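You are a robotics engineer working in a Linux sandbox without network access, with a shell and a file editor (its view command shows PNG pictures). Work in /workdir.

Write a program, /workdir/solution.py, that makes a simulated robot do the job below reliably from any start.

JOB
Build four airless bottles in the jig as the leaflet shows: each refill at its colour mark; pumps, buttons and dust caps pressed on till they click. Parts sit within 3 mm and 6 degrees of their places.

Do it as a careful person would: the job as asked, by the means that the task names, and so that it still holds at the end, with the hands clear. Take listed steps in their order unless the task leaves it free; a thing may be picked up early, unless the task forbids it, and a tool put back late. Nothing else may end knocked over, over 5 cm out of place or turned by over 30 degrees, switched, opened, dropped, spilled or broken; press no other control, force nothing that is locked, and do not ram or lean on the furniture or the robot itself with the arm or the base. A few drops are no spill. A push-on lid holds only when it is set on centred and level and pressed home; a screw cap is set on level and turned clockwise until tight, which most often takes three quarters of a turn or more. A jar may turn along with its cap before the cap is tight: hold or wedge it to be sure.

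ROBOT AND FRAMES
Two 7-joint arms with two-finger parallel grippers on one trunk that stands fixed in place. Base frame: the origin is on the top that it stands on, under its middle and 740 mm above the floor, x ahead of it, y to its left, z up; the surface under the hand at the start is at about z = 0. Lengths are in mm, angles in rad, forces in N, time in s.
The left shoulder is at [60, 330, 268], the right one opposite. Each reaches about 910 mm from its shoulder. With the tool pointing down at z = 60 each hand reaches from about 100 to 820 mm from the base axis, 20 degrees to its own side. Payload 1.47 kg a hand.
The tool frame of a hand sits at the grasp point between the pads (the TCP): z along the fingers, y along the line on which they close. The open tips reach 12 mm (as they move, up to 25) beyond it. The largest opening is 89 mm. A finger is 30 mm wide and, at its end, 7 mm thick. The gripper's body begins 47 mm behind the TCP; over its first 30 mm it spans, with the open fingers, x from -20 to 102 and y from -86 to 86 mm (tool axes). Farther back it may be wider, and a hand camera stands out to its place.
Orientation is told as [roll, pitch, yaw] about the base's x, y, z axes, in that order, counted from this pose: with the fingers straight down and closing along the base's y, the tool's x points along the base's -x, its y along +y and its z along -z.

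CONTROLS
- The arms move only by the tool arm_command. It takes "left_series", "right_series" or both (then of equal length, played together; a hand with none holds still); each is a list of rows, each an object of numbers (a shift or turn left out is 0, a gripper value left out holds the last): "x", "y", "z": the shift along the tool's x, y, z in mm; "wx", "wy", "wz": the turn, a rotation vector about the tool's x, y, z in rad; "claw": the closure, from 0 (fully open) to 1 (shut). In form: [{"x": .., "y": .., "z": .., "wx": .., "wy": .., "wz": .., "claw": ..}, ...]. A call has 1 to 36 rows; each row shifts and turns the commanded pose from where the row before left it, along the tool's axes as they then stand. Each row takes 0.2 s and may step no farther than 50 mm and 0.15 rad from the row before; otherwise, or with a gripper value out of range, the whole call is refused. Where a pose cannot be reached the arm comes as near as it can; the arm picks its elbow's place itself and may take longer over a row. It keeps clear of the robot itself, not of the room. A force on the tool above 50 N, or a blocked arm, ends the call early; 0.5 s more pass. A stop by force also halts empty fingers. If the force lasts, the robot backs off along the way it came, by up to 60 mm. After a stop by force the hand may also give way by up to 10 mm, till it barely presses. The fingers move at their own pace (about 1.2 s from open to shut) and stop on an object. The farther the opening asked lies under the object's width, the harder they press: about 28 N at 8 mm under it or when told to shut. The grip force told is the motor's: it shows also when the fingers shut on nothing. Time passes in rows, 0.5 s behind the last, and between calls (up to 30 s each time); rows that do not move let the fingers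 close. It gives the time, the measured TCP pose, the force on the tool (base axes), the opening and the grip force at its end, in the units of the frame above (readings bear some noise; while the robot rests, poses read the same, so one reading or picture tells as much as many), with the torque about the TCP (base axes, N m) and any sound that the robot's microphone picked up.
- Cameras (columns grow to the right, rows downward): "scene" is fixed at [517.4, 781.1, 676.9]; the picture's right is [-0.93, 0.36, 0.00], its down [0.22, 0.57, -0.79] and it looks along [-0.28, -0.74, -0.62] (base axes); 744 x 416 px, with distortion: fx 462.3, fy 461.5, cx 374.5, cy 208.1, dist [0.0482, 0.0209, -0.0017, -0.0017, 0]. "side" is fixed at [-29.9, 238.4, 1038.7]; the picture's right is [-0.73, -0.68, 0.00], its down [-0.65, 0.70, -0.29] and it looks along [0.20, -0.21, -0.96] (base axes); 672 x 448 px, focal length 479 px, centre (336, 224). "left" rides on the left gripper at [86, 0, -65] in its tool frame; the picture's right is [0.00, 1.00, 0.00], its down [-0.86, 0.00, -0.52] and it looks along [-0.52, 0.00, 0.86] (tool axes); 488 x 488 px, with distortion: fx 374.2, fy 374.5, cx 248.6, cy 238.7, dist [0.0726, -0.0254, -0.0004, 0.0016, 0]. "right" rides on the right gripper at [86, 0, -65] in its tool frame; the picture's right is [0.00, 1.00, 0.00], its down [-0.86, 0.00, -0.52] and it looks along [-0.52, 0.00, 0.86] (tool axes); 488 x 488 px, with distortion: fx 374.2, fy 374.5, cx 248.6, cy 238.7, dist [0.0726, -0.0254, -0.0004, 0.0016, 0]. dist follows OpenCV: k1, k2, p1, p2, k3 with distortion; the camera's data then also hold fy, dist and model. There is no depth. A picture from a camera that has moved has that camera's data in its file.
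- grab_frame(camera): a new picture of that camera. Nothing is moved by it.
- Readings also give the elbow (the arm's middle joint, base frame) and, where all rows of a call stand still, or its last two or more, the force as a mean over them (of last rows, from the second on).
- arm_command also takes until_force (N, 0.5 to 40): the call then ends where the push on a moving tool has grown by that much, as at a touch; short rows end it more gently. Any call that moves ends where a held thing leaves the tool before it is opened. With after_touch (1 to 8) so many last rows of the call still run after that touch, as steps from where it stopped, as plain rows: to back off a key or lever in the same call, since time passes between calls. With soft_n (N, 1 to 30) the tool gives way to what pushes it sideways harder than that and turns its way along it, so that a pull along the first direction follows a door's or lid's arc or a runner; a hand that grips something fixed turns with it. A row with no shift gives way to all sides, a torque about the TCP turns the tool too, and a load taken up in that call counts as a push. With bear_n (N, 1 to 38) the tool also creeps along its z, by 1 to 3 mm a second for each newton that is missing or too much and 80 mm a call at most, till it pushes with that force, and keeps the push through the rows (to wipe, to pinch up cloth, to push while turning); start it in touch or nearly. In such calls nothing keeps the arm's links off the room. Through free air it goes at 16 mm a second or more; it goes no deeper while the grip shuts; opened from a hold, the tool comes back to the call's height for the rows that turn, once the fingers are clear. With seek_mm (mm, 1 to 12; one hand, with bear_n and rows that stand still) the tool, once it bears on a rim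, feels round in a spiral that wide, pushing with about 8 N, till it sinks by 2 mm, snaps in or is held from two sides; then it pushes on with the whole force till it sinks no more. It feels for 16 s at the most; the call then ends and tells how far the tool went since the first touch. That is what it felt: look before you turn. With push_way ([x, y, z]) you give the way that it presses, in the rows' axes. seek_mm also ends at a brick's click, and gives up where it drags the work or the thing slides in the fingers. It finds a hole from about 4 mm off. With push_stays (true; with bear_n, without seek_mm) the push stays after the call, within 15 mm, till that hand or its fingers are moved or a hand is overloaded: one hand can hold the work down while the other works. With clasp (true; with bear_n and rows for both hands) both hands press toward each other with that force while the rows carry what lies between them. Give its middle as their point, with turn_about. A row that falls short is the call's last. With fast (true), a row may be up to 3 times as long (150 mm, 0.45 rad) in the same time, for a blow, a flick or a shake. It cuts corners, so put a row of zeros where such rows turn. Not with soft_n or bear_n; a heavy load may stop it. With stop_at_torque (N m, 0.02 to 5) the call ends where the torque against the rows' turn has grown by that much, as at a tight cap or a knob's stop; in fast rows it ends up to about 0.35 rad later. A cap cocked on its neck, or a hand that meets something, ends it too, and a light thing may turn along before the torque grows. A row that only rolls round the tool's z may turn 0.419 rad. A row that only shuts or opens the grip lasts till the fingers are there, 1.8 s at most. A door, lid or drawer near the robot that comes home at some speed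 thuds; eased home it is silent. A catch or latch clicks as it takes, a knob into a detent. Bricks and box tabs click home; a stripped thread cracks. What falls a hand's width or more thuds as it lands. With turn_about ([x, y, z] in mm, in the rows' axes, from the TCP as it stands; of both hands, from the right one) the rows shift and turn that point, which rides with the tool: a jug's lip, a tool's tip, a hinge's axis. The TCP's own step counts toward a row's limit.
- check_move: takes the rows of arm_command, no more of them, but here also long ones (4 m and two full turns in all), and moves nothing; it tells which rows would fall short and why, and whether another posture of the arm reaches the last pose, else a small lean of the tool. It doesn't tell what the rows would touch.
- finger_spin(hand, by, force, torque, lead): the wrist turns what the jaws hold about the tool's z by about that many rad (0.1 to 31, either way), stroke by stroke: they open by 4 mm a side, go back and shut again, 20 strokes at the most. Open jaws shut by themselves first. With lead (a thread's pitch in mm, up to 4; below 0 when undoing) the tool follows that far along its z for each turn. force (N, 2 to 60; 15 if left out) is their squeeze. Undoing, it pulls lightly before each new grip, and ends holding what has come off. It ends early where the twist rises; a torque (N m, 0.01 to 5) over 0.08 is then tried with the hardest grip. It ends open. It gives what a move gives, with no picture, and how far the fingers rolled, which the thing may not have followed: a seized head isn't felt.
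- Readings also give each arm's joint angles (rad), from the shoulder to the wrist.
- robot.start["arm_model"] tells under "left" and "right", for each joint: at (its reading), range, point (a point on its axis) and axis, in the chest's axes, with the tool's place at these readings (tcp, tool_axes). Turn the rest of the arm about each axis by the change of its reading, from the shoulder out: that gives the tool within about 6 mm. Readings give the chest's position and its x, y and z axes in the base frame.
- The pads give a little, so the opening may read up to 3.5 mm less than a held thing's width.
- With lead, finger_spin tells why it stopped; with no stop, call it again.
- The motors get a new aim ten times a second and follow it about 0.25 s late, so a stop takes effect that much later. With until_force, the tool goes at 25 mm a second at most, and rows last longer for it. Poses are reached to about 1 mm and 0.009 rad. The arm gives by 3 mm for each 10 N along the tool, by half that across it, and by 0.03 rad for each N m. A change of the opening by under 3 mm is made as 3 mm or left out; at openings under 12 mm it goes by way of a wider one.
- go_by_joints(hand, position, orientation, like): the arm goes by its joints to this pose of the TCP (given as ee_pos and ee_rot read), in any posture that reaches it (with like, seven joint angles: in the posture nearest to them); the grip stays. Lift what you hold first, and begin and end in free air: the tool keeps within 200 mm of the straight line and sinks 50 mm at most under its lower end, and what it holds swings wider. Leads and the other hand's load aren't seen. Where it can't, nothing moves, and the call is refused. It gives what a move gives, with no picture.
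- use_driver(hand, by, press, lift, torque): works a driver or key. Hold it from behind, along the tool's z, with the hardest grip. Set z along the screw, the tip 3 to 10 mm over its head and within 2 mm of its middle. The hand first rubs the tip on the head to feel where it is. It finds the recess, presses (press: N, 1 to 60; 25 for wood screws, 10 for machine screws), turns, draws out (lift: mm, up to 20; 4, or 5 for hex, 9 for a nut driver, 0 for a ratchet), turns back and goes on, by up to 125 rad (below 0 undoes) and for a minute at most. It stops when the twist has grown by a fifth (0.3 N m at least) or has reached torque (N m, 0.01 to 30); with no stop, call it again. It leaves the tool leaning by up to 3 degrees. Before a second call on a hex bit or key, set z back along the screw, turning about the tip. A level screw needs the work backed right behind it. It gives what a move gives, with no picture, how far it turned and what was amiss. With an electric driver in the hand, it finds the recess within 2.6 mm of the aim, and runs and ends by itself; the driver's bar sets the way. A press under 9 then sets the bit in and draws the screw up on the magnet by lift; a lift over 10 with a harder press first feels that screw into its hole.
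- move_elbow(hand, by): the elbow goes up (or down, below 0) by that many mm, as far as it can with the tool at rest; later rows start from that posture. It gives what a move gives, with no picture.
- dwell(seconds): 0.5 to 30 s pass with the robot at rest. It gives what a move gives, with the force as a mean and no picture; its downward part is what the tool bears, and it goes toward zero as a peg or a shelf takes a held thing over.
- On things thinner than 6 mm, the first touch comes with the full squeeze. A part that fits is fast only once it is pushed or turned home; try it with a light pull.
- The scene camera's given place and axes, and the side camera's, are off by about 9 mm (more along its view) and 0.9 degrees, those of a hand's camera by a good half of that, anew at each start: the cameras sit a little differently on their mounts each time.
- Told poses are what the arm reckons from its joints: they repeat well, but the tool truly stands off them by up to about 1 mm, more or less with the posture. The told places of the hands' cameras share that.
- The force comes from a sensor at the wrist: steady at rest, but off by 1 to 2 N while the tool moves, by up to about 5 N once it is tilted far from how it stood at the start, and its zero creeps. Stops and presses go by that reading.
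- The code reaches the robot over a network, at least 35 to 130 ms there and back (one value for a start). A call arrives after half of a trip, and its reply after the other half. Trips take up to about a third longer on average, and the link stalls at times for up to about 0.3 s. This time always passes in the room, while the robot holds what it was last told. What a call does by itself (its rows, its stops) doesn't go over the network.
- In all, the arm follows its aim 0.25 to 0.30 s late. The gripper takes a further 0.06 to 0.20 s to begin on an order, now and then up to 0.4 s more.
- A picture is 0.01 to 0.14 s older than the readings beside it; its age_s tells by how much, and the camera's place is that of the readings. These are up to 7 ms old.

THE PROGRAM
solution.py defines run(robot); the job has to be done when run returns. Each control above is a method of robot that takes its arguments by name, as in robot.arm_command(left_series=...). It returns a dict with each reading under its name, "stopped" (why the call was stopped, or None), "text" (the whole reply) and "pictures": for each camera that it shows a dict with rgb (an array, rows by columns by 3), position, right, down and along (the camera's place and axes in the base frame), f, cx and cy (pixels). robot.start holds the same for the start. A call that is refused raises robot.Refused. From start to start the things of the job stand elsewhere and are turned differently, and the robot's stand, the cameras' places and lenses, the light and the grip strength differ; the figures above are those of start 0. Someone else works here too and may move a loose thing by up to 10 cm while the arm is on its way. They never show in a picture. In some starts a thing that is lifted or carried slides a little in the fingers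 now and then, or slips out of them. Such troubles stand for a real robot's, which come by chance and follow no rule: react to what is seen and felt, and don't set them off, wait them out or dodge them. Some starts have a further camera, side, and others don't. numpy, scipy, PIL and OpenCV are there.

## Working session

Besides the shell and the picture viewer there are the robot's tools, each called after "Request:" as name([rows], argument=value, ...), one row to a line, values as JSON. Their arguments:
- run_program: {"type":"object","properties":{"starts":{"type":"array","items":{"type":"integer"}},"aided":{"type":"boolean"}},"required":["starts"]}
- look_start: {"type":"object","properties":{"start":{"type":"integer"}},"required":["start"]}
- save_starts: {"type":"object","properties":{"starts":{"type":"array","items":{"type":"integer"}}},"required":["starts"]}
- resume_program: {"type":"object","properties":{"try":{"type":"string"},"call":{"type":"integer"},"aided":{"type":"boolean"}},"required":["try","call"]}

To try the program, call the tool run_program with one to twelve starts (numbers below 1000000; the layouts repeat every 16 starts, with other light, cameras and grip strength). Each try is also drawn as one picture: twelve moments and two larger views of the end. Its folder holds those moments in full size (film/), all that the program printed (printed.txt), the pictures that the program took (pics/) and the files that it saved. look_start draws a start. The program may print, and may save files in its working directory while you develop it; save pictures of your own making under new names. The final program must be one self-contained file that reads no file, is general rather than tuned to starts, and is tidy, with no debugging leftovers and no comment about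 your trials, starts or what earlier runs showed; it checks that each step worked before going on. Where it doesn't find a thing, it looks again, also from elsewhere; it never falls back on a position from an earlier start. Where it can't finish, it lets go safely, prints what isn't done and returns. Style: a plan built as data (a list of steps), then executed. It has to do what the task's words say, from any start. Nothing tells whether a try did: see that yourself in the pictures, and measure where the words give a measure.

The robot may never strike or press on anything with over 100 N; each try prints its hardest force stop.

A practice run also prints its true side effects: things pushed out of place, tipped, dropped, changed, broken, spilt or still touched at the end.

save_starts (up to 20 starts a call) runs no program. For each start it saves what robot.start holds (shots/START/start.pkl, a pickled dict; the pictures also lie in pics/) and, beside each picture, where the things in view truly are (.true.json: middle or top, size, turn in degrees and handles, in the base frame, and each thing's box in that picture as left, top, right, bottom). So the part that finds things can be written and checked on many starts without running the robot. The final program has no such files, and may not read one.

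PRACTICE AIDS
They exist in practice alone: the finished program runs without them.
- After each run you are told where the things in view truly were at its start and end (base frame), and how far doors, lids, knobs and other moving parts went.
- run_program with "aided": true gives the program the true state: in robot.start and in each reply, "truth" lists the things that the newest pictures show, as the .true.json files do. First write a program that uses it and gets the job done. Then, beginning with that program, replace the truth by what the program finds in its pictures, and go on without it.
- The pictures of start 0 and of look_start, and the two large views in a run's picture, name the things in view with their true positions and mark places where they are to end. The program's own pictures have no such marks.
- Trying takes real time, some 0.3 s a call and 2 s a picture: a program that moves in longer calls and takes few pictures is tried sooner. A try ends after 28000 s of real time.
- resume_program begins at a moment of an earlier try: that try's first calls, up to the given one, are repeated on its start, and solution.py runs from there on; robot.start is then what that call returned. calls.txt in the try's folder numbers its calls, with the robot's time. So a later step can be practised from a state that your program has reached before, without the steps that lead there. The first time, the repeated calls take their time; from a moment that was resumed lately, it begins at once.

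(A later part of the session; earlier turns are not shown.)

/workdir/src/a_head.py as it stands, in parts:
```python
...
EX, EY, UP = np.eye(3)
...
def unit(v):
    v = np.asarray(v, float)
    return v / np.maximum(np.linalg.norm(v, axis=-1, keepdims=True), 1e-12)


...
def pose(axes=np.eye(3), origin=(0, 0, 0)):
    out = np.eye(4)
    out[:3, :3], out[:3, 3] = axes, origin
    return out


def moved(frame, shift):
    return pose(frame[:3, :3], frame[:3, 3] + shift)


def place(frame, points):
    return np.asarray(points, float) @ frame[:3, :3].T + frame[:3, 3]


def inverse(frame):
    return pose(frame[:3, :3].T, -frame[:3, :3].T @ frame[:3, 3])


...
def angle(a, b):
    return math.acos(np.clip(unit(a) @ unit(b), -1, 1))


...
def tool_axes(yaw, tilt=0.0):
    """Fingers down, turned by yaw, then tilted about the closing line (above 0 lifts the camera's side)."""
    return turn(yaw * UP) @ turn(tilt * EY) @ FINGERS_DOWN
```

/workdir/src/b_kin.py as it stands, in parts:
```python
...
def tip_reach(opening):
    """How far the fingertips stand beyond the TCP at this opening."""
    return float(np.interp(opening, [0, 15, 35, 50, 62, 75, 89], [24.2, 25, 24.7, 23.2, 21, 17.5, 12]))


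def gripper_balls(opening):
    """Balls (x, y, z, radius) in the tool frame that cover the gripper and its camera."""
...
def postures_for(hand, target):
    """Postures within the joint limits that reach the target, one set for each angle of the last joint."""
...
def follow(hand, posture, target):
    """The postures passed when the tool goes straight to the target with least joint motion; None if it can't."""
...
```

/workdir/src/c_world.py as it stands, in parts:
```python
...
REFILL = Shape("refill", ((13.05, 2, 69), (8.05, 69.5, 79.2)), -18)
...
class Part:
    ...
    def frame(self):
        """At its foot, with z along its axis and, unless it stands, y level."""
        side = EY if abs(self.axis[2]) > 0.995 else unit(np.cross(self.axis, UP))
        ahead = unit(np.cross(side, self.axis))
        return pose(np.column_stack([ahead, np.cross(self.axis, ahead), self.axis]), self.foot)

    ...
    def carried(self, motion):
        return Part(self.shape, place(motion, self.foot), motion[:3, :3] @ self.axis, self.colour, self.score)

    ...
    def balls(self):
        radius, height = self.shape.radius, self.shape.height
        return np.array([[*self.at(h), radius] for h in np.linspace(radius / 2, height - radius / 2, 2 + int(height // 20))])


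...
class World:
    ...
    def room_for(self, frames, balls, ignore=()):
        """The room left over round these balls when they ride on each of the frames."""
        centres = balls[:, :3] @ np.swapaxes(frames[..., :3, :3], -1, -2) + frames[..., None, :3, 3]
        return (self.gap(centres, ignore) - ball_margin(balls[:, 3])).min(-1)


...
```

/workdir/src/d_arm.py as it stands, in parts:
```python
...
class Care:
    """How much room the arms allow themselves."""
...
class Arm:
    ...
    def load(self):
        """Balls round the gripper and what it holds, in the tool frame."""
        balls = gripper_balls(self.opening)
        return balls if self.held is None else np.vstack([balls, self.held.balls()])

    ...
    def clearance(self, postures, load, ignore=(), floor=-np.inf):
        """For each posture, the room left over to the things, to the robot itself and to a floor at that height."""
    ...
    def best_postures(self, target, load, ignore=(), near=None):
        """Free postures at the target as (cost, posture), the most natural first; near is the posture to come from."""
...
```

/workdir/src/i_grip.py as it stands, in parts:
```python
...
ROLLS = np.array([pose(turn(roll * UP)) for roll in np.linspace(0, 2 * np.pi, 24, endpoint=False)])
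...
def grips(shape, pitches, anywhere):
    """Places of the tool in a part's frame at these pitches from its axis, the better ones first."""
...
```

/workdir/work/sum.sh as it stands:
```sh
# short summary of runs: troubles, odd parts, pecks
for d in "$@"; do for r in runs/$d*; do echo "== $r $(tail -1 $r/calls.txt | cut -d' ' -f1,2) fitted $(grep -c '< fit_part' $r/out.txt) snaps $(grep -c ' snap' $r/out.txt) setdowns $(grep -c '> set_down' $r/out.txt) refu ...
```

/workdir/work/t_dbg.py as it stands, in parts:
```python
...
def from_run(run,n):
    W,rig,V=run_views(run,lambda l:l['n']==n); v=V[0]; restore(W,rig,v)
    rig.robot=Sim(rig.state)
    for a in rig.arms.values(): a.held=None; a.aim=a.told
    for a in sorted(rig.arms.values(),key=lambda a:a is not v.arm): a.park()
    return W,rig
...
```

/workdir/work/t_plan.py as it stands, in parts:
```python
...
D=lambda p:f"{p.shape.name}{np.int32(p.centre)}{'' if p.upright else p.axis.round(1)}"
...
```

Request:
run_program(starts=[20,22,26,28,29,30])

```text
start 20: the program ran to its end; ended at 1049 s after 749 calls; force stops 0; side effects: none; picture: runs/026_start20/film.png
truly, at the start (base frame, mm): outer shell middle [207.0, 111.0, 47.0], turned 131.0 degrees; serum refill middle [406.0, 364.0, 50.0], turned -146.0 degrees; outer shell middle [431.0, 97.0, 47.0], turned -60.0 degrees; serum refill middle [229.0, 441.0, 50.0], turned -34.0 degrees; outer shell middle [385.0, 272.0, 47.0], turned 118.0 degrees; serum refill middle [497.0, 395.0, 50.0], turned 38.0 degrees; outer shell middle [271.0, 306.0, 47.0], turned 168.0 degrees; serum refill middle [343.0, 393.0, 50.0], turned 44.0 degrees; airless pump middle [207.0, -228.0, 28.0], turned 22.0 degrees; push button middle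 [208.0, -61.0, 19.0], turned -55.0 degrees; dust cap middle [217.0, -299.0, 27.0], turned 116.0 degrees; airless pump middle [453.0, 175.0, 28.0], turned -157.0 degrees; push button middle [363.0, -282.0, 19.0], turned -179.0 degrees; dust cap middle [364.0, -228.0, 27.0], turned 28.0 degrees; airless pump middle [380.0, 164.0, 28.0], turned 7.0 degrees; push button middle [284.0, -115.0, 19.0], turned -33.0 degrees
truly, at the end (base frame, mm): outer shell middle [290.0, 28.0, 53.0], turned 144.0 degrees; serum refill middle [290.0, 214.0, 60.0], turned -143.0 degrees; outer shell middle [291.0, 90.0, 53.0], turned -74.0 degrees; serum refill middle [290.0, 151.0, 60.0], turned -111.0 degrees; outer shell middle [290.0, 151.0, 53.0], turned 135.0 degrees; serum refill middle [291.0, 90.0, 60.0], turned -37.0 degrees; outer shell middle [290.0, 214.0, 53.0], turned 78.0 degrees; serum refill middle [289.0, 28.0, 60.0], turned 50.0 degrees; airless pump middle [290.0, 214.0, 108.0], turned 109.0 degrees; dust cap middle [290.0, 214.0, 125.0], turned -124.0 degrees; airless pump middle [291.0, 90.0, 108.0], turned 172.0 degrees; push button middle [290.0, 151.0, 128.0], turned -150.0 degrees; dust cap middle [290.0, 28.0, 125.0], turned 104.0 degrees; airless pump middle [290.0, 28.0, 108.0], turned 54.0 degrees; push button middle [291.0, 90.0, 128.0], turned 11.0 degrees; dust cap middle [291.0, 90.0, 125.0], turned 153.0 degrees
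fit the shell of bottle 3: injected drop high
fit the refill of bottle 1: injected drop high
fit the pump of bottle 1: injected drop lift
fit the button of bottle 1: injected drop high

start 22: the program ran to its end; ended at 1353 s after 972 calls; force stops 0; side effects: none; picture: runs/026_start22/film.png
truly, at the start (base frame, mm): outer shell middle [221.0, 242.0, 47.0], turned -43.0 degrees; serum refill middle [463.0, 234.0, 50.0], turned 64.0 degrees; outer shell middle [396.0, -43.0, 47.0], turned 171.0 degrees; serum refill middle [237.0, 193.0, 50.0], turned 93.0 degrees; outer shell middle [442.0, 35.0, 47.0], turned 26.0 degrees; serum refill middle [571.0, 164.0, 13.0], turned -92.0 degrees; outer shell middle [360.0, 58.0, 47.0], turned -156.0 degrees; serum refill middle [312.0, 182.0, 50.0], turned -68.0 degrees; airless pump middle [203.0, -273.0, 28.0], turned 140.0 degrees; push button middle [202.0, -162.0, 19.0], turned -39.0 degrees; dust cap middle [170.0, -425.0, 17.0], turned -77.0 degrees; airless pump middle [377.0, -109.0, 28.0], turned -106.0 degrees; push button middle [299.0, -401.0, 19.0], turned -76.0 degrees; dust cap middle [421.0, -495.0, 27.0], turned 148.0 degrees; airless pump middle [457.0, -78.0, 28.0], turned -131.0 degrees; push button middle [481.0, -489.0, 19.0], turned -22.0 degrees
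truly, at the end (base frame, mm): outer shell middle [289.0, 13.0, 53.0], turned -61.0 degrees; serum refill middle [290.0, 12.0, 60.0], turned 80.0 degrees; outer shell middle [290.0, -172.0, 53.0], turned 135.0 degrees; serum refill middle [289.0, -49.0, 60.0], turned 107.0 degrees; outer shell middle [290.0, -49.0, 53.0], turned 10.0 degrees; serum refill middle [290.0, -111.0, 60.0], turned -30.0 degrees; outer shell middle [289.0, -111.0, 53.0], turned 132.0 degrees; serum refill middle [289.0, -172.0, 60.0], turned -99.0 degrees; airless pump middle [289.0, 13.0, 108.0], turned 147.0 degrees; push button middle [290.0, -172.0, 128.0], turned -28.0 degrees; dust cap middle [289.0, 13.0, 125.0], turned 135.0 degrees; airless pump middle [290.0, -172.0, 108.0], turned -78.0 degrees; push button middle [289.0, -111.0, 128.0], turned -15.0 degrees; dust cap middle [290.0, -49.0, 125.0], turned 163.0 degrees; airless pump middle [289.0, -111.0, 108.0], turned -113.0 degrees; push button middle [289.0, 13.0, 128.0], turned 39.0 degrees
fit the refill of bottle 2: injected drop high
fit the pump of bottle 3: the right arm was stopped (right hand): the held thing left the tool; the commanded pose is now the measured one
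fit the pump of bottle 3: the pump is not where it was seen
fit the dust cap of bottle 1: injected drop hover
fit the dust cap of bottle 3: injected drop lift

start 26: the program ran to its end; ended at 1244 s after 854 calls; force stops 0; side effects: none; picture: runs/026_start26/film.png
truly, at the start (base frame, mm): outer shell middle [206.0, -45.0, 47.0], turned 180.0 degrees; serum refill middle [430.0, 312.0, 50.0], turned 48.0 degrees; outer shell middle [290.0, 227.0, 47.0], turned -29.0 degrees; serum refill middle [275.0, 333.0, 50.0], turned 54.0 degrees; outer shell middle [293.0, 176.0, 47.0], turned 180.0 degrees; serum refill middle [479.0, 316.0, 50.0], turned -40.0 degrees; outer shell middle [374.0, 35.0, 47.0], turned -31.0 degrees; serum refill middle [356.0, 318.0, 50.0], turned -120.0 degrees; airless pump middle [173.0, -119.0, 23.0], turned 0.0 degrees; push button middle [176.0, -366.0, 13.0], turned 101.0 degrees; dust cap middle [205.0, -228.0, 27.0], turned -21.0 degrees; airless pump middle [484.0, -31.0, 28.0], turned -174.0 degrees; push button middle [294.0, -240.0, 19.0], turned -168.0 degrees; dust cap middle [452.0, -323.0, 27.0], turned 146.0 degrees; airless pump middle [463.0, -86.0, 28.0], turned -90.0 degrees; push button middle [299.0, -380.0, 19.0], turned -25.0 degrees
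truly, at the end (base frame, mm): outer shell middle [290.0, -73.0, 53.0], turned 133.0 degrees; serum refill middle [290.0, 114.0, 60.0], turned 32.0 degrees; outer shell middle [290.0, 113.0, 53.0], turned 107.0 degrees; serum refill middle [289.0, 52.0, 60.0], turned -48.0 degrees; outer shell middle [290.0, 51.0, 53.0], turned -179.0 degrees; serum refill middle [291.0, -10.0, 60.0], turned -113.0 degrees; outer shell middle [290.0, -10.0, 53.0], turned -26.0 degrees; serum refill middle [290.0, -73.0, 60.0], turned -161.0 degrees; airless pump middle [290.0, 113.0, 108.0], turned 59.0 degrees; push button middle [290.0, 113.0, 128.0], turned -102.0 degrees; dust cap middle [290.0, -73.0, 125.0], turned 144.0 degrees; airless pump middle [290.0, 51.0, 108.0], turned 177.0 degrees; push button middle [290.0, -73.0, 128.0], turned -152.0 degrees; dust cap middle [290.0, 51.0, 125.0], turned -169.0 degrees; airless pump middle [290.0, -10.0, 108.0], turned -61.0 degrees; push button middle [290.0, 51.0, 128.0], turned 64.0 degrees
fit the shell of bottle 2: injected drop hover
fit the shell of bottle 4: injected drop lift
fit the refill of bottle 3: injected drop high
fit the pump of bottle 1: injected drop high
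fit the pump of bottle 3: injected drop hover
fit the button of bottle 3: injected drop high
fit the dust cap of bottle 2: injected drop hover

start 28: the program ran to its end; ended at 1003 s after 692 calls; force stops 0; side effects: none; picture: runs/026_start28/film.png
truly, at the start (base frame, mm): outer shell middle [162.0, 210.0, 37.0], turned -174.0 degrees; serum refill middle [371.0, 327.0, 50.0], turned 44.0 degrees; outer shell middle [393.0, -113.0, 47.0], turned 133.0 degrees; serum refill middle [171.0, 340.0, 40.0], turned 58.0 degrees; outer shell middle [373.0, 152.0, 47.0], turned -106.0 degrees; serum refill middle [456.0, 295.0, 50.0], turned -90.0 degrees; outer shell middle [476.0, -4.0, 47.0], turned 104.0 degrees; serum refill middle [304.0, 332.0, 50.0], turned -46.0 degrees; airless pump middle [234.0, -342.0, 28.0], turned 15.0 degrees; push button middle [220.0, -245.0, 19.0], turned 119.0 degrees; dust cap middle [204.0, -102.0, 27.0], turned -26.0 degrees; airless pump middle [381.0, -60.0, 28.0], turned 176.0 degrees; push button middle [434.0, -312.0, 19.0], turned -60.0 degrees; dust cap middle [419.0, -406.0, 27.0], turned 129.0 degrees; airless pump middle [272.0, -147.0, 28.0], turned 80.0 degrees; push button middle [315.0, -318.0, 19.0], turned 15.0 degrees
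truly, at the end (base frame, mm): outer shell middle [290.0, 113.0, 53.0], turned 126.0 degrees; serum refill middle [290.0, 113.0, 60.0], turned -15.0 degrees; outer shell middle [290.0, -72.0, 53.0], turned 149.0 degrees; serum refill middle [291.0, 52.0, 60.0], turned 27.0 degrees; outer shell middle [290.0, -11.0, 53.0], turned 180.0 degrees; serum refill middle [290.0, -11.0, 60.0], turned -149.0 degrees; outer shell middle [291.0, 52.0, 53.0], turned 133.0 degrees; serum refill middle [291.0, -73.0, 60.0], turned -89.0 degrees; airless pump middle [290.0, 113.0, 108.0], turned 135.0 degrees; push button middle [290.0, -72.0, 128.0], turned 134.0 degrees; dust cap middle [290.0, -72.0, 125.0], turned -41.0 degrees; airless pump middle [291.0, 52.0, 108.0], turned -155.0 degrees; push button middle [290.0, 113.0, 128.0], turned 15.0 degrees; dust cap middle [291.0, 52.0, 125.0], turned -96.0 degrees; airless pump middle [290.0, -72.0, 108.0], turned 125.0 degrees; push button middle [290.0, -11.0, 128.0], turned 30.0 degrees
fit the pump of bottle 4: injected drop lift
fit the pump of bottle 4: injected drop hover

start 29: the program ran to its end; ended at 1060 s after 625 calls; force stops 0; side effects: none; picture: runs/026_start29/film.png
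truly, at the start (base frame, mm): outer shell middle [159.0, 212.0, 47.0], turned -34.0 degrees; serum refill middle [360.0, 448.0, 50.0], turned 28.0 degrees; outer shell middle [344.0, 116.0, 47.0], turned 35.0 degrees; serum refill middle [97.0, 413.0, 13.0], turned 93.0 degrees; outer shell middle [309.0, 239.0, 47.0], turned 55.0 degrees; serum refill middle [440.0, 449.0, 50.0], turned 79.0 degrees; outer shell middle [239.0, 348.0, 47.0], turned -22.0 degrees; serum refill middle [265.0, 419.0, 50.0], turned -87.0 degrees; airless pump middle [207.0, -46.0, 28.0], turned -52.0 degrees; push button middle [113.0, 53.0, 9.0], turned 116.0 degrees; dust cap middle [118.0, -173.0, 17.0], turned 149.0 degrees; airless pump middle [341.0, 61.0, 28.0], turned -89.0 degrees; push button middle [411.0, -73.0, 19.0], turned -95.0 degrees; dust cap middle [230.0, -232.0, 27.0], turned 170.0 degrees; airless pump middle [428.0, 272.0, 28.0], turned 171.0 degrees; push button middle [415.0, -224.0, 19.0], turned 161.0 degrees
truly, at the end (base frame, mm): outer shell middle [240.0, 139.0, 53.0], turned -28.0 degrees; serum refill middle [360.0, 448.0, 50.0], turned 28.0 degrees; outer shell middle [239.0, 77.0, 53.0], turned 80.0 degrees; serum refill middle [97.0, 413.0, 13.0], turned 93.0 degrees; outer shell middle [240.0, 201.0, 53.0], turned 25.0 degrees; serum refill middle [240.0, 139.0, 60.0], turned 19.0 degrees; outer shell middle [239.0, 263.0, 53.0], turned -53.0 degrees; serum refill middle [240.0, 78.0, 60.0], turned -160.0 degrees; airless pump middle [207.0, -46.0, 28.0], turned -52.0 degrees; push button middle [113.0, 53.0, 9.0], turned 116.0 degrees; dust cap middle [118.0, -173.0, 17.0], turned 149.0 degrees; airless pump middle [341.0, 61.0, 28.0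], turned -89.0 degrees; push button middle [411.0, -73.0, 19.0], turned -95.0 degrees; dust cap middle [230.0, -232.0, 27.0], turned 170.0 degrees; airless pump middle [428.0, 272.0, 28.0], turned 171.0 degrees; push button middle [415.0, -224.0, 19.0], turned 161.0 degrees
fit the shell of bottle 2: injected drop high
fit the refill of bottle 3: the left arm's move was refused: it found no way there; nothing moved
fit the refill of bottle 3: the left arm fell short of its aim
fit the refill of bottle 3: the left arm fell short of its aim
fit the refill of bottle 3: the left arm's move was refused: it found no way there; nothing moved
fit the refill of bottle 3: the left arm fell short of its aim
fit the refill of bottle 3: the left arm fell short of its aim
Not done: fit the refill of bottle 3; fit the refill of bottle 4; fit the pump of bottle 1; fit the pump of bottle 2; fit the pump of bottle 3; fit the pump of bottle 4; fit the button of bottle 1; fit the button of bottle 2; fit the button of bottle 3; fit the button of bottle 4; fit the dust cap of bottle 1; fit the dust cap of bottle 2; fit the dust cap of bottle 3; fit the dust cap of bottle 4

start 30: the program ran to its end; ended at 886 s after 672 calls; force stops 0; side effects: none; picture: runs/026_start30/film.png
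truly, at the start (base frame, mm): outer shell middle [233.0, 305.0, 47.0], turned -162.0 degrees; serum refill middle [344.0, 443.0, 50.0], turned -2.0 degrees; outer shell middle [480.0, 138.0, 47.0], turned 126.0 degrees; serum refill middle [189.0, 382.0, 50.0], turned -61.0 degrees; outer shell middle [398.0, 270.0, 47.0], turned 127.0 degrees; serum refill middle [455.0, 371.0, 50.0], turned -179.0 degrees; outer shell middle [463.0, 266.0, 47.0], turned 67.0 degrees; serum refill middle [324.0, 395.0, 50.0], turned -90.0 degrees; airless pump middle [225.0, -285.0, 28.0], turned -18.0 degrees; push button middle [197.0, 61.0, 19.0], turned 139.0 degrees; dust cap middle [208.0, -53.0, 27.0], turned 114.0 degrees; airless pump middle [279.0, -50.0, 28.0], turned 36.0 degrees; push button middle [408.0, -307.0, 19.0], turned -127.0 degrees; dust cap middle [353.0, -310.0, 27.0], turned 24.0 degrees; airless pump middle [468.0, 39.0, 28.0], turned -5.0 degrees; push button middle [496.0, -223.0, 19.0], turned -172.0 degrees
truly, at the end (base frame, mm): outer shell middle [290.0, 150.0, 53.0], turned -178.0 degrees; serum refill middle [291.0, 213.0, 60.0], turned -49.0 degrees; outer shell middle [290.0, 27.0, 53.0], turned 137.0 degrees; serum refill middle [289.0, 150.0, 60.0], turned 133.0 degrees; outer shell middle [290.0, 89.0, 53.0], turned 125.0 degrees; serum refill middle [290.0, 89.0, 60.0], turned 140.0 degrees; outer shell middle [290.0, 214.0, 53.0], turned 38.0 degrees; serum refill middle [290.0, 27.0, 60.0], turned -161.0 degrees; airless pump middle [290.0, 214.0, 108.0], turned -18.0 degrees; push button middle [290.0, 27.0, 128.0], turned -161.0 degrees; dust cap middle [290.0, 27.0, 125.0], turned 174.0 degrees; airless pump middle [290.0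, 27.0, 108.0], turned 81.0 degrees; push button middle [290.0, 214.0, 128.0], turned -67.0 degrees; dust cap middle [290.0, 150.0, 125.0], turned 84.0 degrees; airless pump middle [290.0, 150.0, 108.0], turned -20.0 degrees; push button middle [290.0, 150.0, 128.0], turned 158.0 degrees
fit the refill of bottle 1: injected drop high
```

```bash
cd /workdir && bash work/sum.sh 026 | cut -c1-120; grep -E 'REFUSED|choose_move \[Move\(left refill\[ ?9|short' runs/026_start29/out.txt | grep -v '! fit' | sed 's/  */ /g' | cut -c1-330 | head -14
```

```text
== runs/026_start20 749 1049.0 fitted 20 snaps 12 setdowns 1 refused 0
[ 139 214.6] DROP high shell[291.1 152. 148.1](0.00)
[ 189 290.6] DROP high refill[290.3 27.3 166.8]blue(0.00)
[ 270 415.6] DROP lift pump[379.5 164.1 122.8](0.00)
[ 463 671.5] DROP high button[291. 28. 222.9](0.00)
[ 491 707.2] < press_with_fingertips True 0.2s
[ 544 775.5] < feel_way_in [0.9 0. 0. ] 0.0s
[ 671 948.3] < feel_way_in [0.9 0. 0. ] 0.0s
== runs/026_start22 971 1352.6 fitted 20 snaps 12 setdowns 3 refused 1
[ 264 407.5] DROP high refill[ 289. -113.6 167.6]yellow(0.00)
[ 388 574.4] ! the right arm was stopped (right hand): the held thing left the tool
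[ 471 700.5] ! the pump is not where it was seen
[ 734 1031.0] DROP hover dust cap[ 289.6 -173.4 173.3](0.78)
[ 765 1072.8] < press_with_fingertips True 0.2s
[ 811 1131.5] DROP lift dust cap[ 169.2 -425.1 122. ](0.00)
== runs/026_start26 852 1243.8 fitted 20 snaps 12 setdowns 2 refused 2
[ 133 204.2] DROP hover shell[289.1 -11.2 96.5](0.64)
[ 178 278.2] DROP lift shell[289. 226.3 142. ](0.00)
[ 375 585.1] DROP high refill[288.5 51.7 166.9]green(0.00)
[ 420 653.4] DROP high pump[289.4 -72.5 202.9](0.00)
[ 448 692.2] < press_with_fingertips True 0.2s
[ 485 739.0] DROP hover pump[289.2 50.9 139.3](0.77)
[ 512 778.8] < press_with_fingertips True 0.2s
[ 617 911.9] DROP high button[289.1 50.8 222.4](0.00)
[ 644 947.7] < press_with_fingertips True 0.2s
[ 758 1124.1] DROP hover dust cap[289.6 -10. 174.7](0.75)
[ 791 1169.8] < press_with_fingertips True 0.2s
== runs/026_start28 691 1002.6 fitted 20 snaps 12 setdowns 0 refused 1
[ 332 533.3] DROP lift pump[ 234.1 -341. 123. ](0.00)
[ 402 634.0] DROP hover pump[289.8 113. 139.6](0.80)
[ 430 674.0] < press_with_fingertips True 0.2s
== runs/026_start29 615 1060.5 fitted 6 snaps 0 setdowns 0 refused 10
[ 137 202.9] DROP high shell[238.8 140.3 147.4](0.00)
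[ 240 379.0] ! fit_part NoWay the left arm's move was refused: it found no way there; nothing moved
[ 311 506.3] ! fit_part NoWay the left arm fell short of its aim
[ 388 643.5] ! fit_part NoWay the left arm fell short of its aim
[ 463 780.4] ! fit_part NoWay the left arm's move was refused: it found no way there; nothing moved
[ 536 915.1] ! fit_part NoWay the left arm fell short of its aim
[ 610 1047.8] ! fit_part NoWay the left arm fell short of its aim
== runs/026_start30 670 886.1 fitted 20 snaps 12 setdowns 0 refused 2
[ 217 328.7] DROP high refill[289.5 27.9 168. ]blue(0.00)
[ 234 346.7] < choose_move [Move(left refill[ 98.5 413.3 13. ][-1. -0.06 0. ]green(0.76) -> refill[278.7 543.3 23. ][-1. -0. 0.](0.00) pitch 109 open 35.1 toolz [-0.31 -0.26 -0.91]) False] 24.7s
[ 236 374.8] REFUSED go_by_joints it found no way there; nothing moved {'left': array([ 0.05, -0.89, -0.35, 2.79, -0.3 , 1.4 , 1.85]), 'right': array([-0.07, -0.6 , -0.1 , 1.86, -0.07, 1.87, -2.27])} left [-0.27 -1.11 -0.61 2.96 -0.43 1.66 2.77] [113.22 419.53 138.87]
[ 237 376.1] REFUSED go_by_joints it found no way there; nothing moved {'left': array([-0.1 , -1. , -0.49, 2.88, -0.37, 1.53, 2.31]), 'right': array([-0.07, -0.6 , -0.1 , 1.86, -0.07, 1.87, -2.27])} left [-0.27 -1.11 -0.61 2.96 -0.43 1.66 2.77] [113.22 419.53 138.87]
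[ 238 377.2] REFUSED go_by_joints it found no way there; nothing moved {'left': array([-0.19, -1.06, -0.54, 2.92, -0.4 , 1.59, 2.53]), 'right': array([-0.07, -0.6 , -0.1 , 1.86, -0.07, 1.87, -2.27])} left [-0.27 -1.11 -0.61 2.96 -0.43 1.66 2.77] [113.22 419.53 138.87]
[ 239 378.1] REFUSED go_by_joints it found no way there; nothing moved {'left': array([-0.25, -1.07, -0.55, 2.94, -0.4 , 1.61, 2.63]), 'right': array([-0.07, -0.6 , -0.1 , 1.86, -0.07, 1.87, -2.27])} left [-0.27 -1.11 -0.61 2.96 -0.43 1.66 2.77] [113.22 419.53 138.87]
[ 240 379.0] REFUSED go_by_joints it found no way there; nothing moved {'left': array([-0.27, -1.09, -0.57, 2.96, -0.41, 1.63, 2.69]), 'right': array([-0.07, -0.6 , -0.11, 1.86, -0.07, 1.87, -2.27])} left [-0.27 -1.11 -0.61 2.96 -0.43 1.66 2.77] [113.22 419.53 138.87]
[ 303 467.7] < choose_move [Move(left refill[ 99. 413.4 13. ][-1. -0.06 0. ]green(0.85) -> refill[358.7 351.3 23. ][-0.5 0.87 0. ](0.00) pitch 90 open 31.6 toolz [ 0.02 -0.26 -0.97]) False] 23.7s
[ 311 506.3] . l 3 [118.8 428.6 99.8] F [-0.2 -0.4 -0.4] w 31.5 left hand out of reach, approached as far as the arm can: row 3 (row 3: the arm would meet the robot's body; short by 20.0 mm and 0.0 rad)
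[ 311 506.3] ! pick NoWay the left arm fell short of its aim
[ 377 596.8] < choose_move [Move(left refill[ 98.5 413.3 13.1][-1. -0.06 0. ]green(0.81) -> refill[358.7 351.3 23. ][-0.5 -0.87 0. ](0.00) pitch 109 open 35.1 toolz [-0.31 -0.26 -0.91]) False] 27.0s
[ 388 643.5] . l 3 [112.5 419.9 119.1] F [-0.3 -0.2 -0.4] w 35.0 left hand out of reach, approached as far as the arm can: row 2 (row 2: the arm would meet the robot's body; short by 19.0 mm and 0.0 rad)
[ 388 643.5] ! pick NoWay the left arm fell short of its aim
[ 455 736.2] < choose_move [Move(left refill[ 97.9 413.4 13. ][-1. -0.06 0. ]green(0.79) -> refill[358.7 351.3 23. ][-0.5 0.87 0. ](0.00) pitch 140 open 35.1 toolz [-0.77 -0.05 -0.64]) False] 27.6s
[ 460 777.8] REFUSED go_by_joints it found no way there; nothing moved {'left': array([ 1.66, 0.71, -1.93, 2.76, 0.15, 1.53, 2.43]), 'right': array([-0.07, -0.6 , -0.11, 1.86, -0.06, 1.87, -2.27])} left [ 1.84 0.67 -2.14 2.84 0.11 1.52 2.5 ] [120.02 414.84 132.79]
```

```bash
cd /workdir && python3 - <<'EOF'
import pickle
L,w,m=pickle.load(open('runs/026_start29/log.pkl','rb')); print([l['n'] for l in L if 228<l['n']<240], w[0],w[1])
EOF
cat > work/t_dbg2.py <<'EOF'
import sys; A=sys.argv[1:]; sys.argv=['x','none']
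exec(open('/workdir/work/t_dbg.py').read())
W,rig=from_run('026_start29',234)
p=[p for p in W.loose if p.colour=='green'][0]; print(D(p)); a=rig.arms['left']; rig.care=Care(0,(9,))
def selfgap(q,load):
    c,r,l=a.balls(q,load); o,i=l>4,l<3
    d=np.linalg.norm(c[:,o,None]-c[:,None,i],axis=-1)-r[o][:,None]-r[i]; return d.min((1,2))
shape=REFILL
axes=[np.column_stack([-side * EY, side * UP, -EX]) for side in (1, -1)]
G=[(f'len d{depth} a{aside} s{k}',pose(ax, shape.height/2*UP+(tip_reach(shape.height)-depth)*EX+aside*ax[:,0])) for depth in (4,1) for aside in (0,7,-7) for k,ax in enumerate(axes)]
G+=[(f'side {np.degrees(angle(g[:3,2],-UP)):.0f} {g[:3,3].round(0)}',g) for g in grips(REFILL,(2.2,2.45,2.6,-2.3,-2.5),True)]
for name,g in G:
    picks=p.frame@ROLLS@g; w=p.carried(inverse(picks[0])).width; load=gripper_balls(min(w+9,89))
    room=np.minimum(W.room_for(picks,gripper_balls(w),[p]),W.room_for(picks,load)); out=[]
    for i in np.flatnonzero(room>0):
        Q=a.best_postures(picks[i],load)
        if Q:
            Q=np.array([q for c,q in Q]); s=selfgap(Q,load); q=Q[s.argmax()]; ups=[]
            for way in (110*UP,110*unit(UP-picks[i][:3,2])/unit(UP-picks[i][:3,2])[2]):
                path=follow('left',q,moved(picks[i],way)); ups.append(None if path is None else (int(selfgap(path,load).min()),int(a.clearance(path,load).min()>0)))
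            out.append(f"{picks[i][:3,2].round(1)} room{room[i]:.1f} gap{s.max():.0f} {ups}")
    if out: print(name,*out[:3],sep=' | ')
EOF
python3 work/t_dbg2.py | cut -c1-260 | head -30
```

```text
[234] [ 137.68391545 -269.70592366] [457.68391545 610.29407634]
refill[ 98 413  12][-1.  -0.1  0. ]
side 126 [18.  0. 20.] | [-0.6 -0.  -0.8] room2.4 gap14 [(10, 1), (14, 1)]
```

```bash
cd /workdir && python3 - <<'EOF'
s=open('work/t_dbg2.py').read()
s=s.replace("for depth in (4,1) for aside in (0,7,-7)","for depth in (1,-2,-4) for aside in (0,8,-8,12,-12)").replace("G+=[","G2=[")
s=s.replace("    if out: print(name,*out[:3],sep=' | ')","    if out: print(name,*out[-3:],sep=' | ')\n    elif 'a0' in name: print(name,'rooms',room[np.argsort(-picks[:,2,2])[-7:]].round(1))")
open('work/t_dbg3.py','w').write(s)
EOF
python3 work/t_dbg3.py | cut -c1-230 | head -30
```

```text
refill[ 98 413  12][-1.  -0.1  0. ]
len d1 a0 s0 rooms [-23.1  -8.4  -5.6  -5.6  -2.6  -2.6   0.5]
len d1 a0 s1 rooms [ -8.5 -16.2  -5.6  -5.6  -2.6  -2.6   0.5]
len d1 a12 s0 | [ 0.  -0.7 -0.7] room0.0 gap13 [(8, 1), (12, 1)]
len d1 a-12 s1 | [ 0.  -0.5 -0.9] room0.4 gap10 [(9, 1), (10, 1)]
len d-2 a0 s0 rooms [-20.7  -6.3  -3.   -3.    0.3   0.3   3. ]
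len d-2 a0 s1 | [ 0.  -0.3 -1. ] room0.3 gap8 [(2, 1), (7, 1)]
len d-2 a-8 s1 | [ 0.  -0.3 -1. ] room2.4 gap1 [(-4, 0), (0, 1)] | [ 0.  -0.5 -0.9] room1.0 gap15 [(14, 1), (15, 1)]
len d-2 a12 s0 | [ 0.  -0.7 -0.7] room2.2 gap15 [(9, 1), (14, 1)] | [ 0.1 -0.9 -0.5] room1.0 gap23 [(23, 1), (23, 1)]
len d-2 a-12 s1 | [ 0.  -0.5 -0.9] room2.9 gap11 [(11, 1), (11, 1)]
len d-4 a0 s0 rooms [-19.   -4.9  -1.6  -1.3   1.4   2.2   3.7]
len d-4 a0 s1 | [ 0.  -0.3 -1. ] room2.2 gap8 [(2, 1), (8, 1)]
len d-4 a8 s0 | [ 0.  -0.7 -0.7] room0.7 gap18 [(13, 1), (18, 1)]
len d-4 a8 s1 | [ 0.  -0.3 -1. ] room0.2 gap16 [(9, 1), (15, 1)]
len d-4 a-8 s1 | [ 0.  -0.3 -1. ] room3.6 gap1 [(-3, 0), (1, 1)] | [ 0.  -0.5 -0.9] room2.7 gap16 [(15, 1), (15, 1)]
len d-4 a12 s0 | [ 0.  -0.7 -0.7] room3.4 gap16 [(11, 1), (16, 1)] | [ 0.1 -0.9 -0.5] room2.0 gap25 [None, None]
len d-4 a-12 s1 | [ 0.  -0.5 -0.9] room3.4 gap12 [(12, 1), (12, 1)]
```

```bash
cd /workdir && cat > work/t_dbg3.py <<'EOF'
import sys; A=sys.argv[1:]; sys.argv=['x','none']
exec(open('/workdir/work/t_dbg.py').read())
W,rig=from_run('026_start29',234)
p=[p for p in W.loose if p.colour=='green'][0]; rig.care=Care(0,(9,))
def selfgap(a,q,load):
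    c,r,l=a.balls(q,load); o,i=l>4,l<3
    d=np.linalg.norm(c[:,o,None]-c[:,None,i],axis=-1)-r[o][:,None]-r[i]; return d.min((1,2))
shape=REFILL; top=69; tip=tip_reach(26); heights=np.arange(.5,top); res=[]
for pitch,low,depth,aside in itertools.product((1.9,2.05,2.2,2.35,2.5,2.6,-1.9,-2.2,-2.4),(4,10,18),(6,2,-2),(0,8,-8,13,-13)):
    axes=tool_axes(0,pitch); g=pose(axes,low*UP-(tip-depth)*axes[:,2]+aside*axes[:,0])
    x,_,z=place(inverse(g),heights[:,None]*UP).T; bearing=((abs(x)<15)&(z<tip)&(z>tip-39)).sum()
    if bearing<7: continue
    picks=p.frame@ROLLS@g; load=gripper_balls(35.1)
    room=np.minimum(W.room_for(picks,gripper_balls(26.1),[p]),W.room_for(picks,load))
    for i in np.flatnonzero(room>0):
        for h,a in rig.arms.items():
            Q=postures_for(h,picks[i])
            if len(Q):
                Q=Q[a.clearance(Q,load)>0]
                if len(Q): s=selfgap(a,Q,load); res.append((s.max(),h,pitch,low,depth,aside,bearing,picks[i][:3,2].round(2),room[i].round(1),Q[s.argmax()].round(1),(s>24).sum()))
res.sort(key=lambda r:-r[0]); seen=set()
for r in res:
    k=(r[1],r[2],tuple(r[7]))
    if k not in seen and len(seen)<14: seen.add(k); print(*r)
EOF
time python3 work/t_dbg3.py | cut -c1-200
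```

```text
358.1691946716876 right -1.9 10 6 -13 21 [-0.34  0.23 -0.91] 0.8 [-2.3 -1.6 -1.7  0.9 -1.2  1.2  1.6] 28
34.0492680590081 left 2.6 4 6 13 11 [-0.86 -0.05 -0.52] 0.7 [-1.5  0.5  1.1  2.6 -0.6  1.5 -2.8] 107
32.75585701144729 left 2.5 4 6 13 10 [-0.8  -0.05 -0.6 ] 0.6 [ 1.2 -1.4 -1.7  2.6 -1.   2.  -2.4] 132
31.386258543283745 left 2.35 18 -2 8 7 [-0.69 -0.23 -0.69] 2.3 [-1.4 -0.   0.8  2.8 -0.2  1.1  2.7] 203
31.16669672265148 left 2.35 4 6 13 12 [-0.7  -0.04 -0.71] 0.4 [-2.3 -1.7  1.7  2.6 -2.2 -1.5 -1.7] 189
31.09964674597252 left -1.9 4 2 -13 8 [-0.31 -0.26 -0.91] 0.4 [ 1.  -1.3 -1.6  2.8  2.  -1.4 -2.5] 157
31.099646745972464 left 1.9 4 2 13 8 [-0.31 -0.26 -0.91] 0.4 [ 1.7 -0.3 -2.4  2.7  2.9 -0.7 -0.4] 168
30.051115802707898 left -2.2 4 6 -13 12 [-0.59 -0.03 -0.81] 0.1 [-0.1 -0.3 -0.4  3.  -0.4  1.  -0.1] 183
28.816589391725245 left 2.6 18 6 13 11 [-0.85 -0.18 -0.5 ] 2.5 [-1.9 -1.6  1.9  2.6  0.9  1.8  1.6] 102
28.504632551419007 left -2.2 10 6 -13 12 [-0.58 -0.24 -0.78] 1.5 [ 1.4 -1.3 -1.8  2.6  2.1 -1.4 -2.5] 181
28.50463255141898 left 2.2 10 6 13 12 [-0.58 -0.24 -0.78] 1.5 [ 0.3  0.8 -1.   2.5 -2.6 -0.9 -1.3] 180
27.47243621659527 left -1.9 4 2 -13 8 [-0.32 -0.02 -0.95] 0.9 [ 0.8  0.4 -1.5  2.8 -2.7 -0.6  2.1] 60
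27.35605138159636 left 2.5 18 6 13 10 [-0.79 -0.2  -0.58] 2.2 [ 1.1  1.2 -1.3  2.7  0.7  1.5  1.8] 136
27.138742990688456 left 2.05 10 6 13 15 [-0.45 -0.26 -0.86] 1.1 [-1.9  1.2  1.4  2.7  2.1 -1.3  0.6] 177
real	0m6.734s
user	0m6.196s
sys	0m0.655s
```

```bash
cd /workdir && wc -l src/* && cat mk.sh
```

```text
   89 src/a_head.py
  144 src/b_kin.py
  186 src/c_world.py
  260 src/d_arm.py
  208 src/e_view.py
  106 src/f_room.py
  326 src/g_find.py
   97 src/h_look.py
  159 src/i_grip.py
  216 src/j_skill.py
  101 src/k_plan.py
 1892 total
cd /workdir; cat src/[a-x]_*.py > solution.py
[ "$1" = final ] || cat work/z_dev.py "$@" >> solution.py
python3 -m py_compile solution.py && rm -rf __pycache__
```

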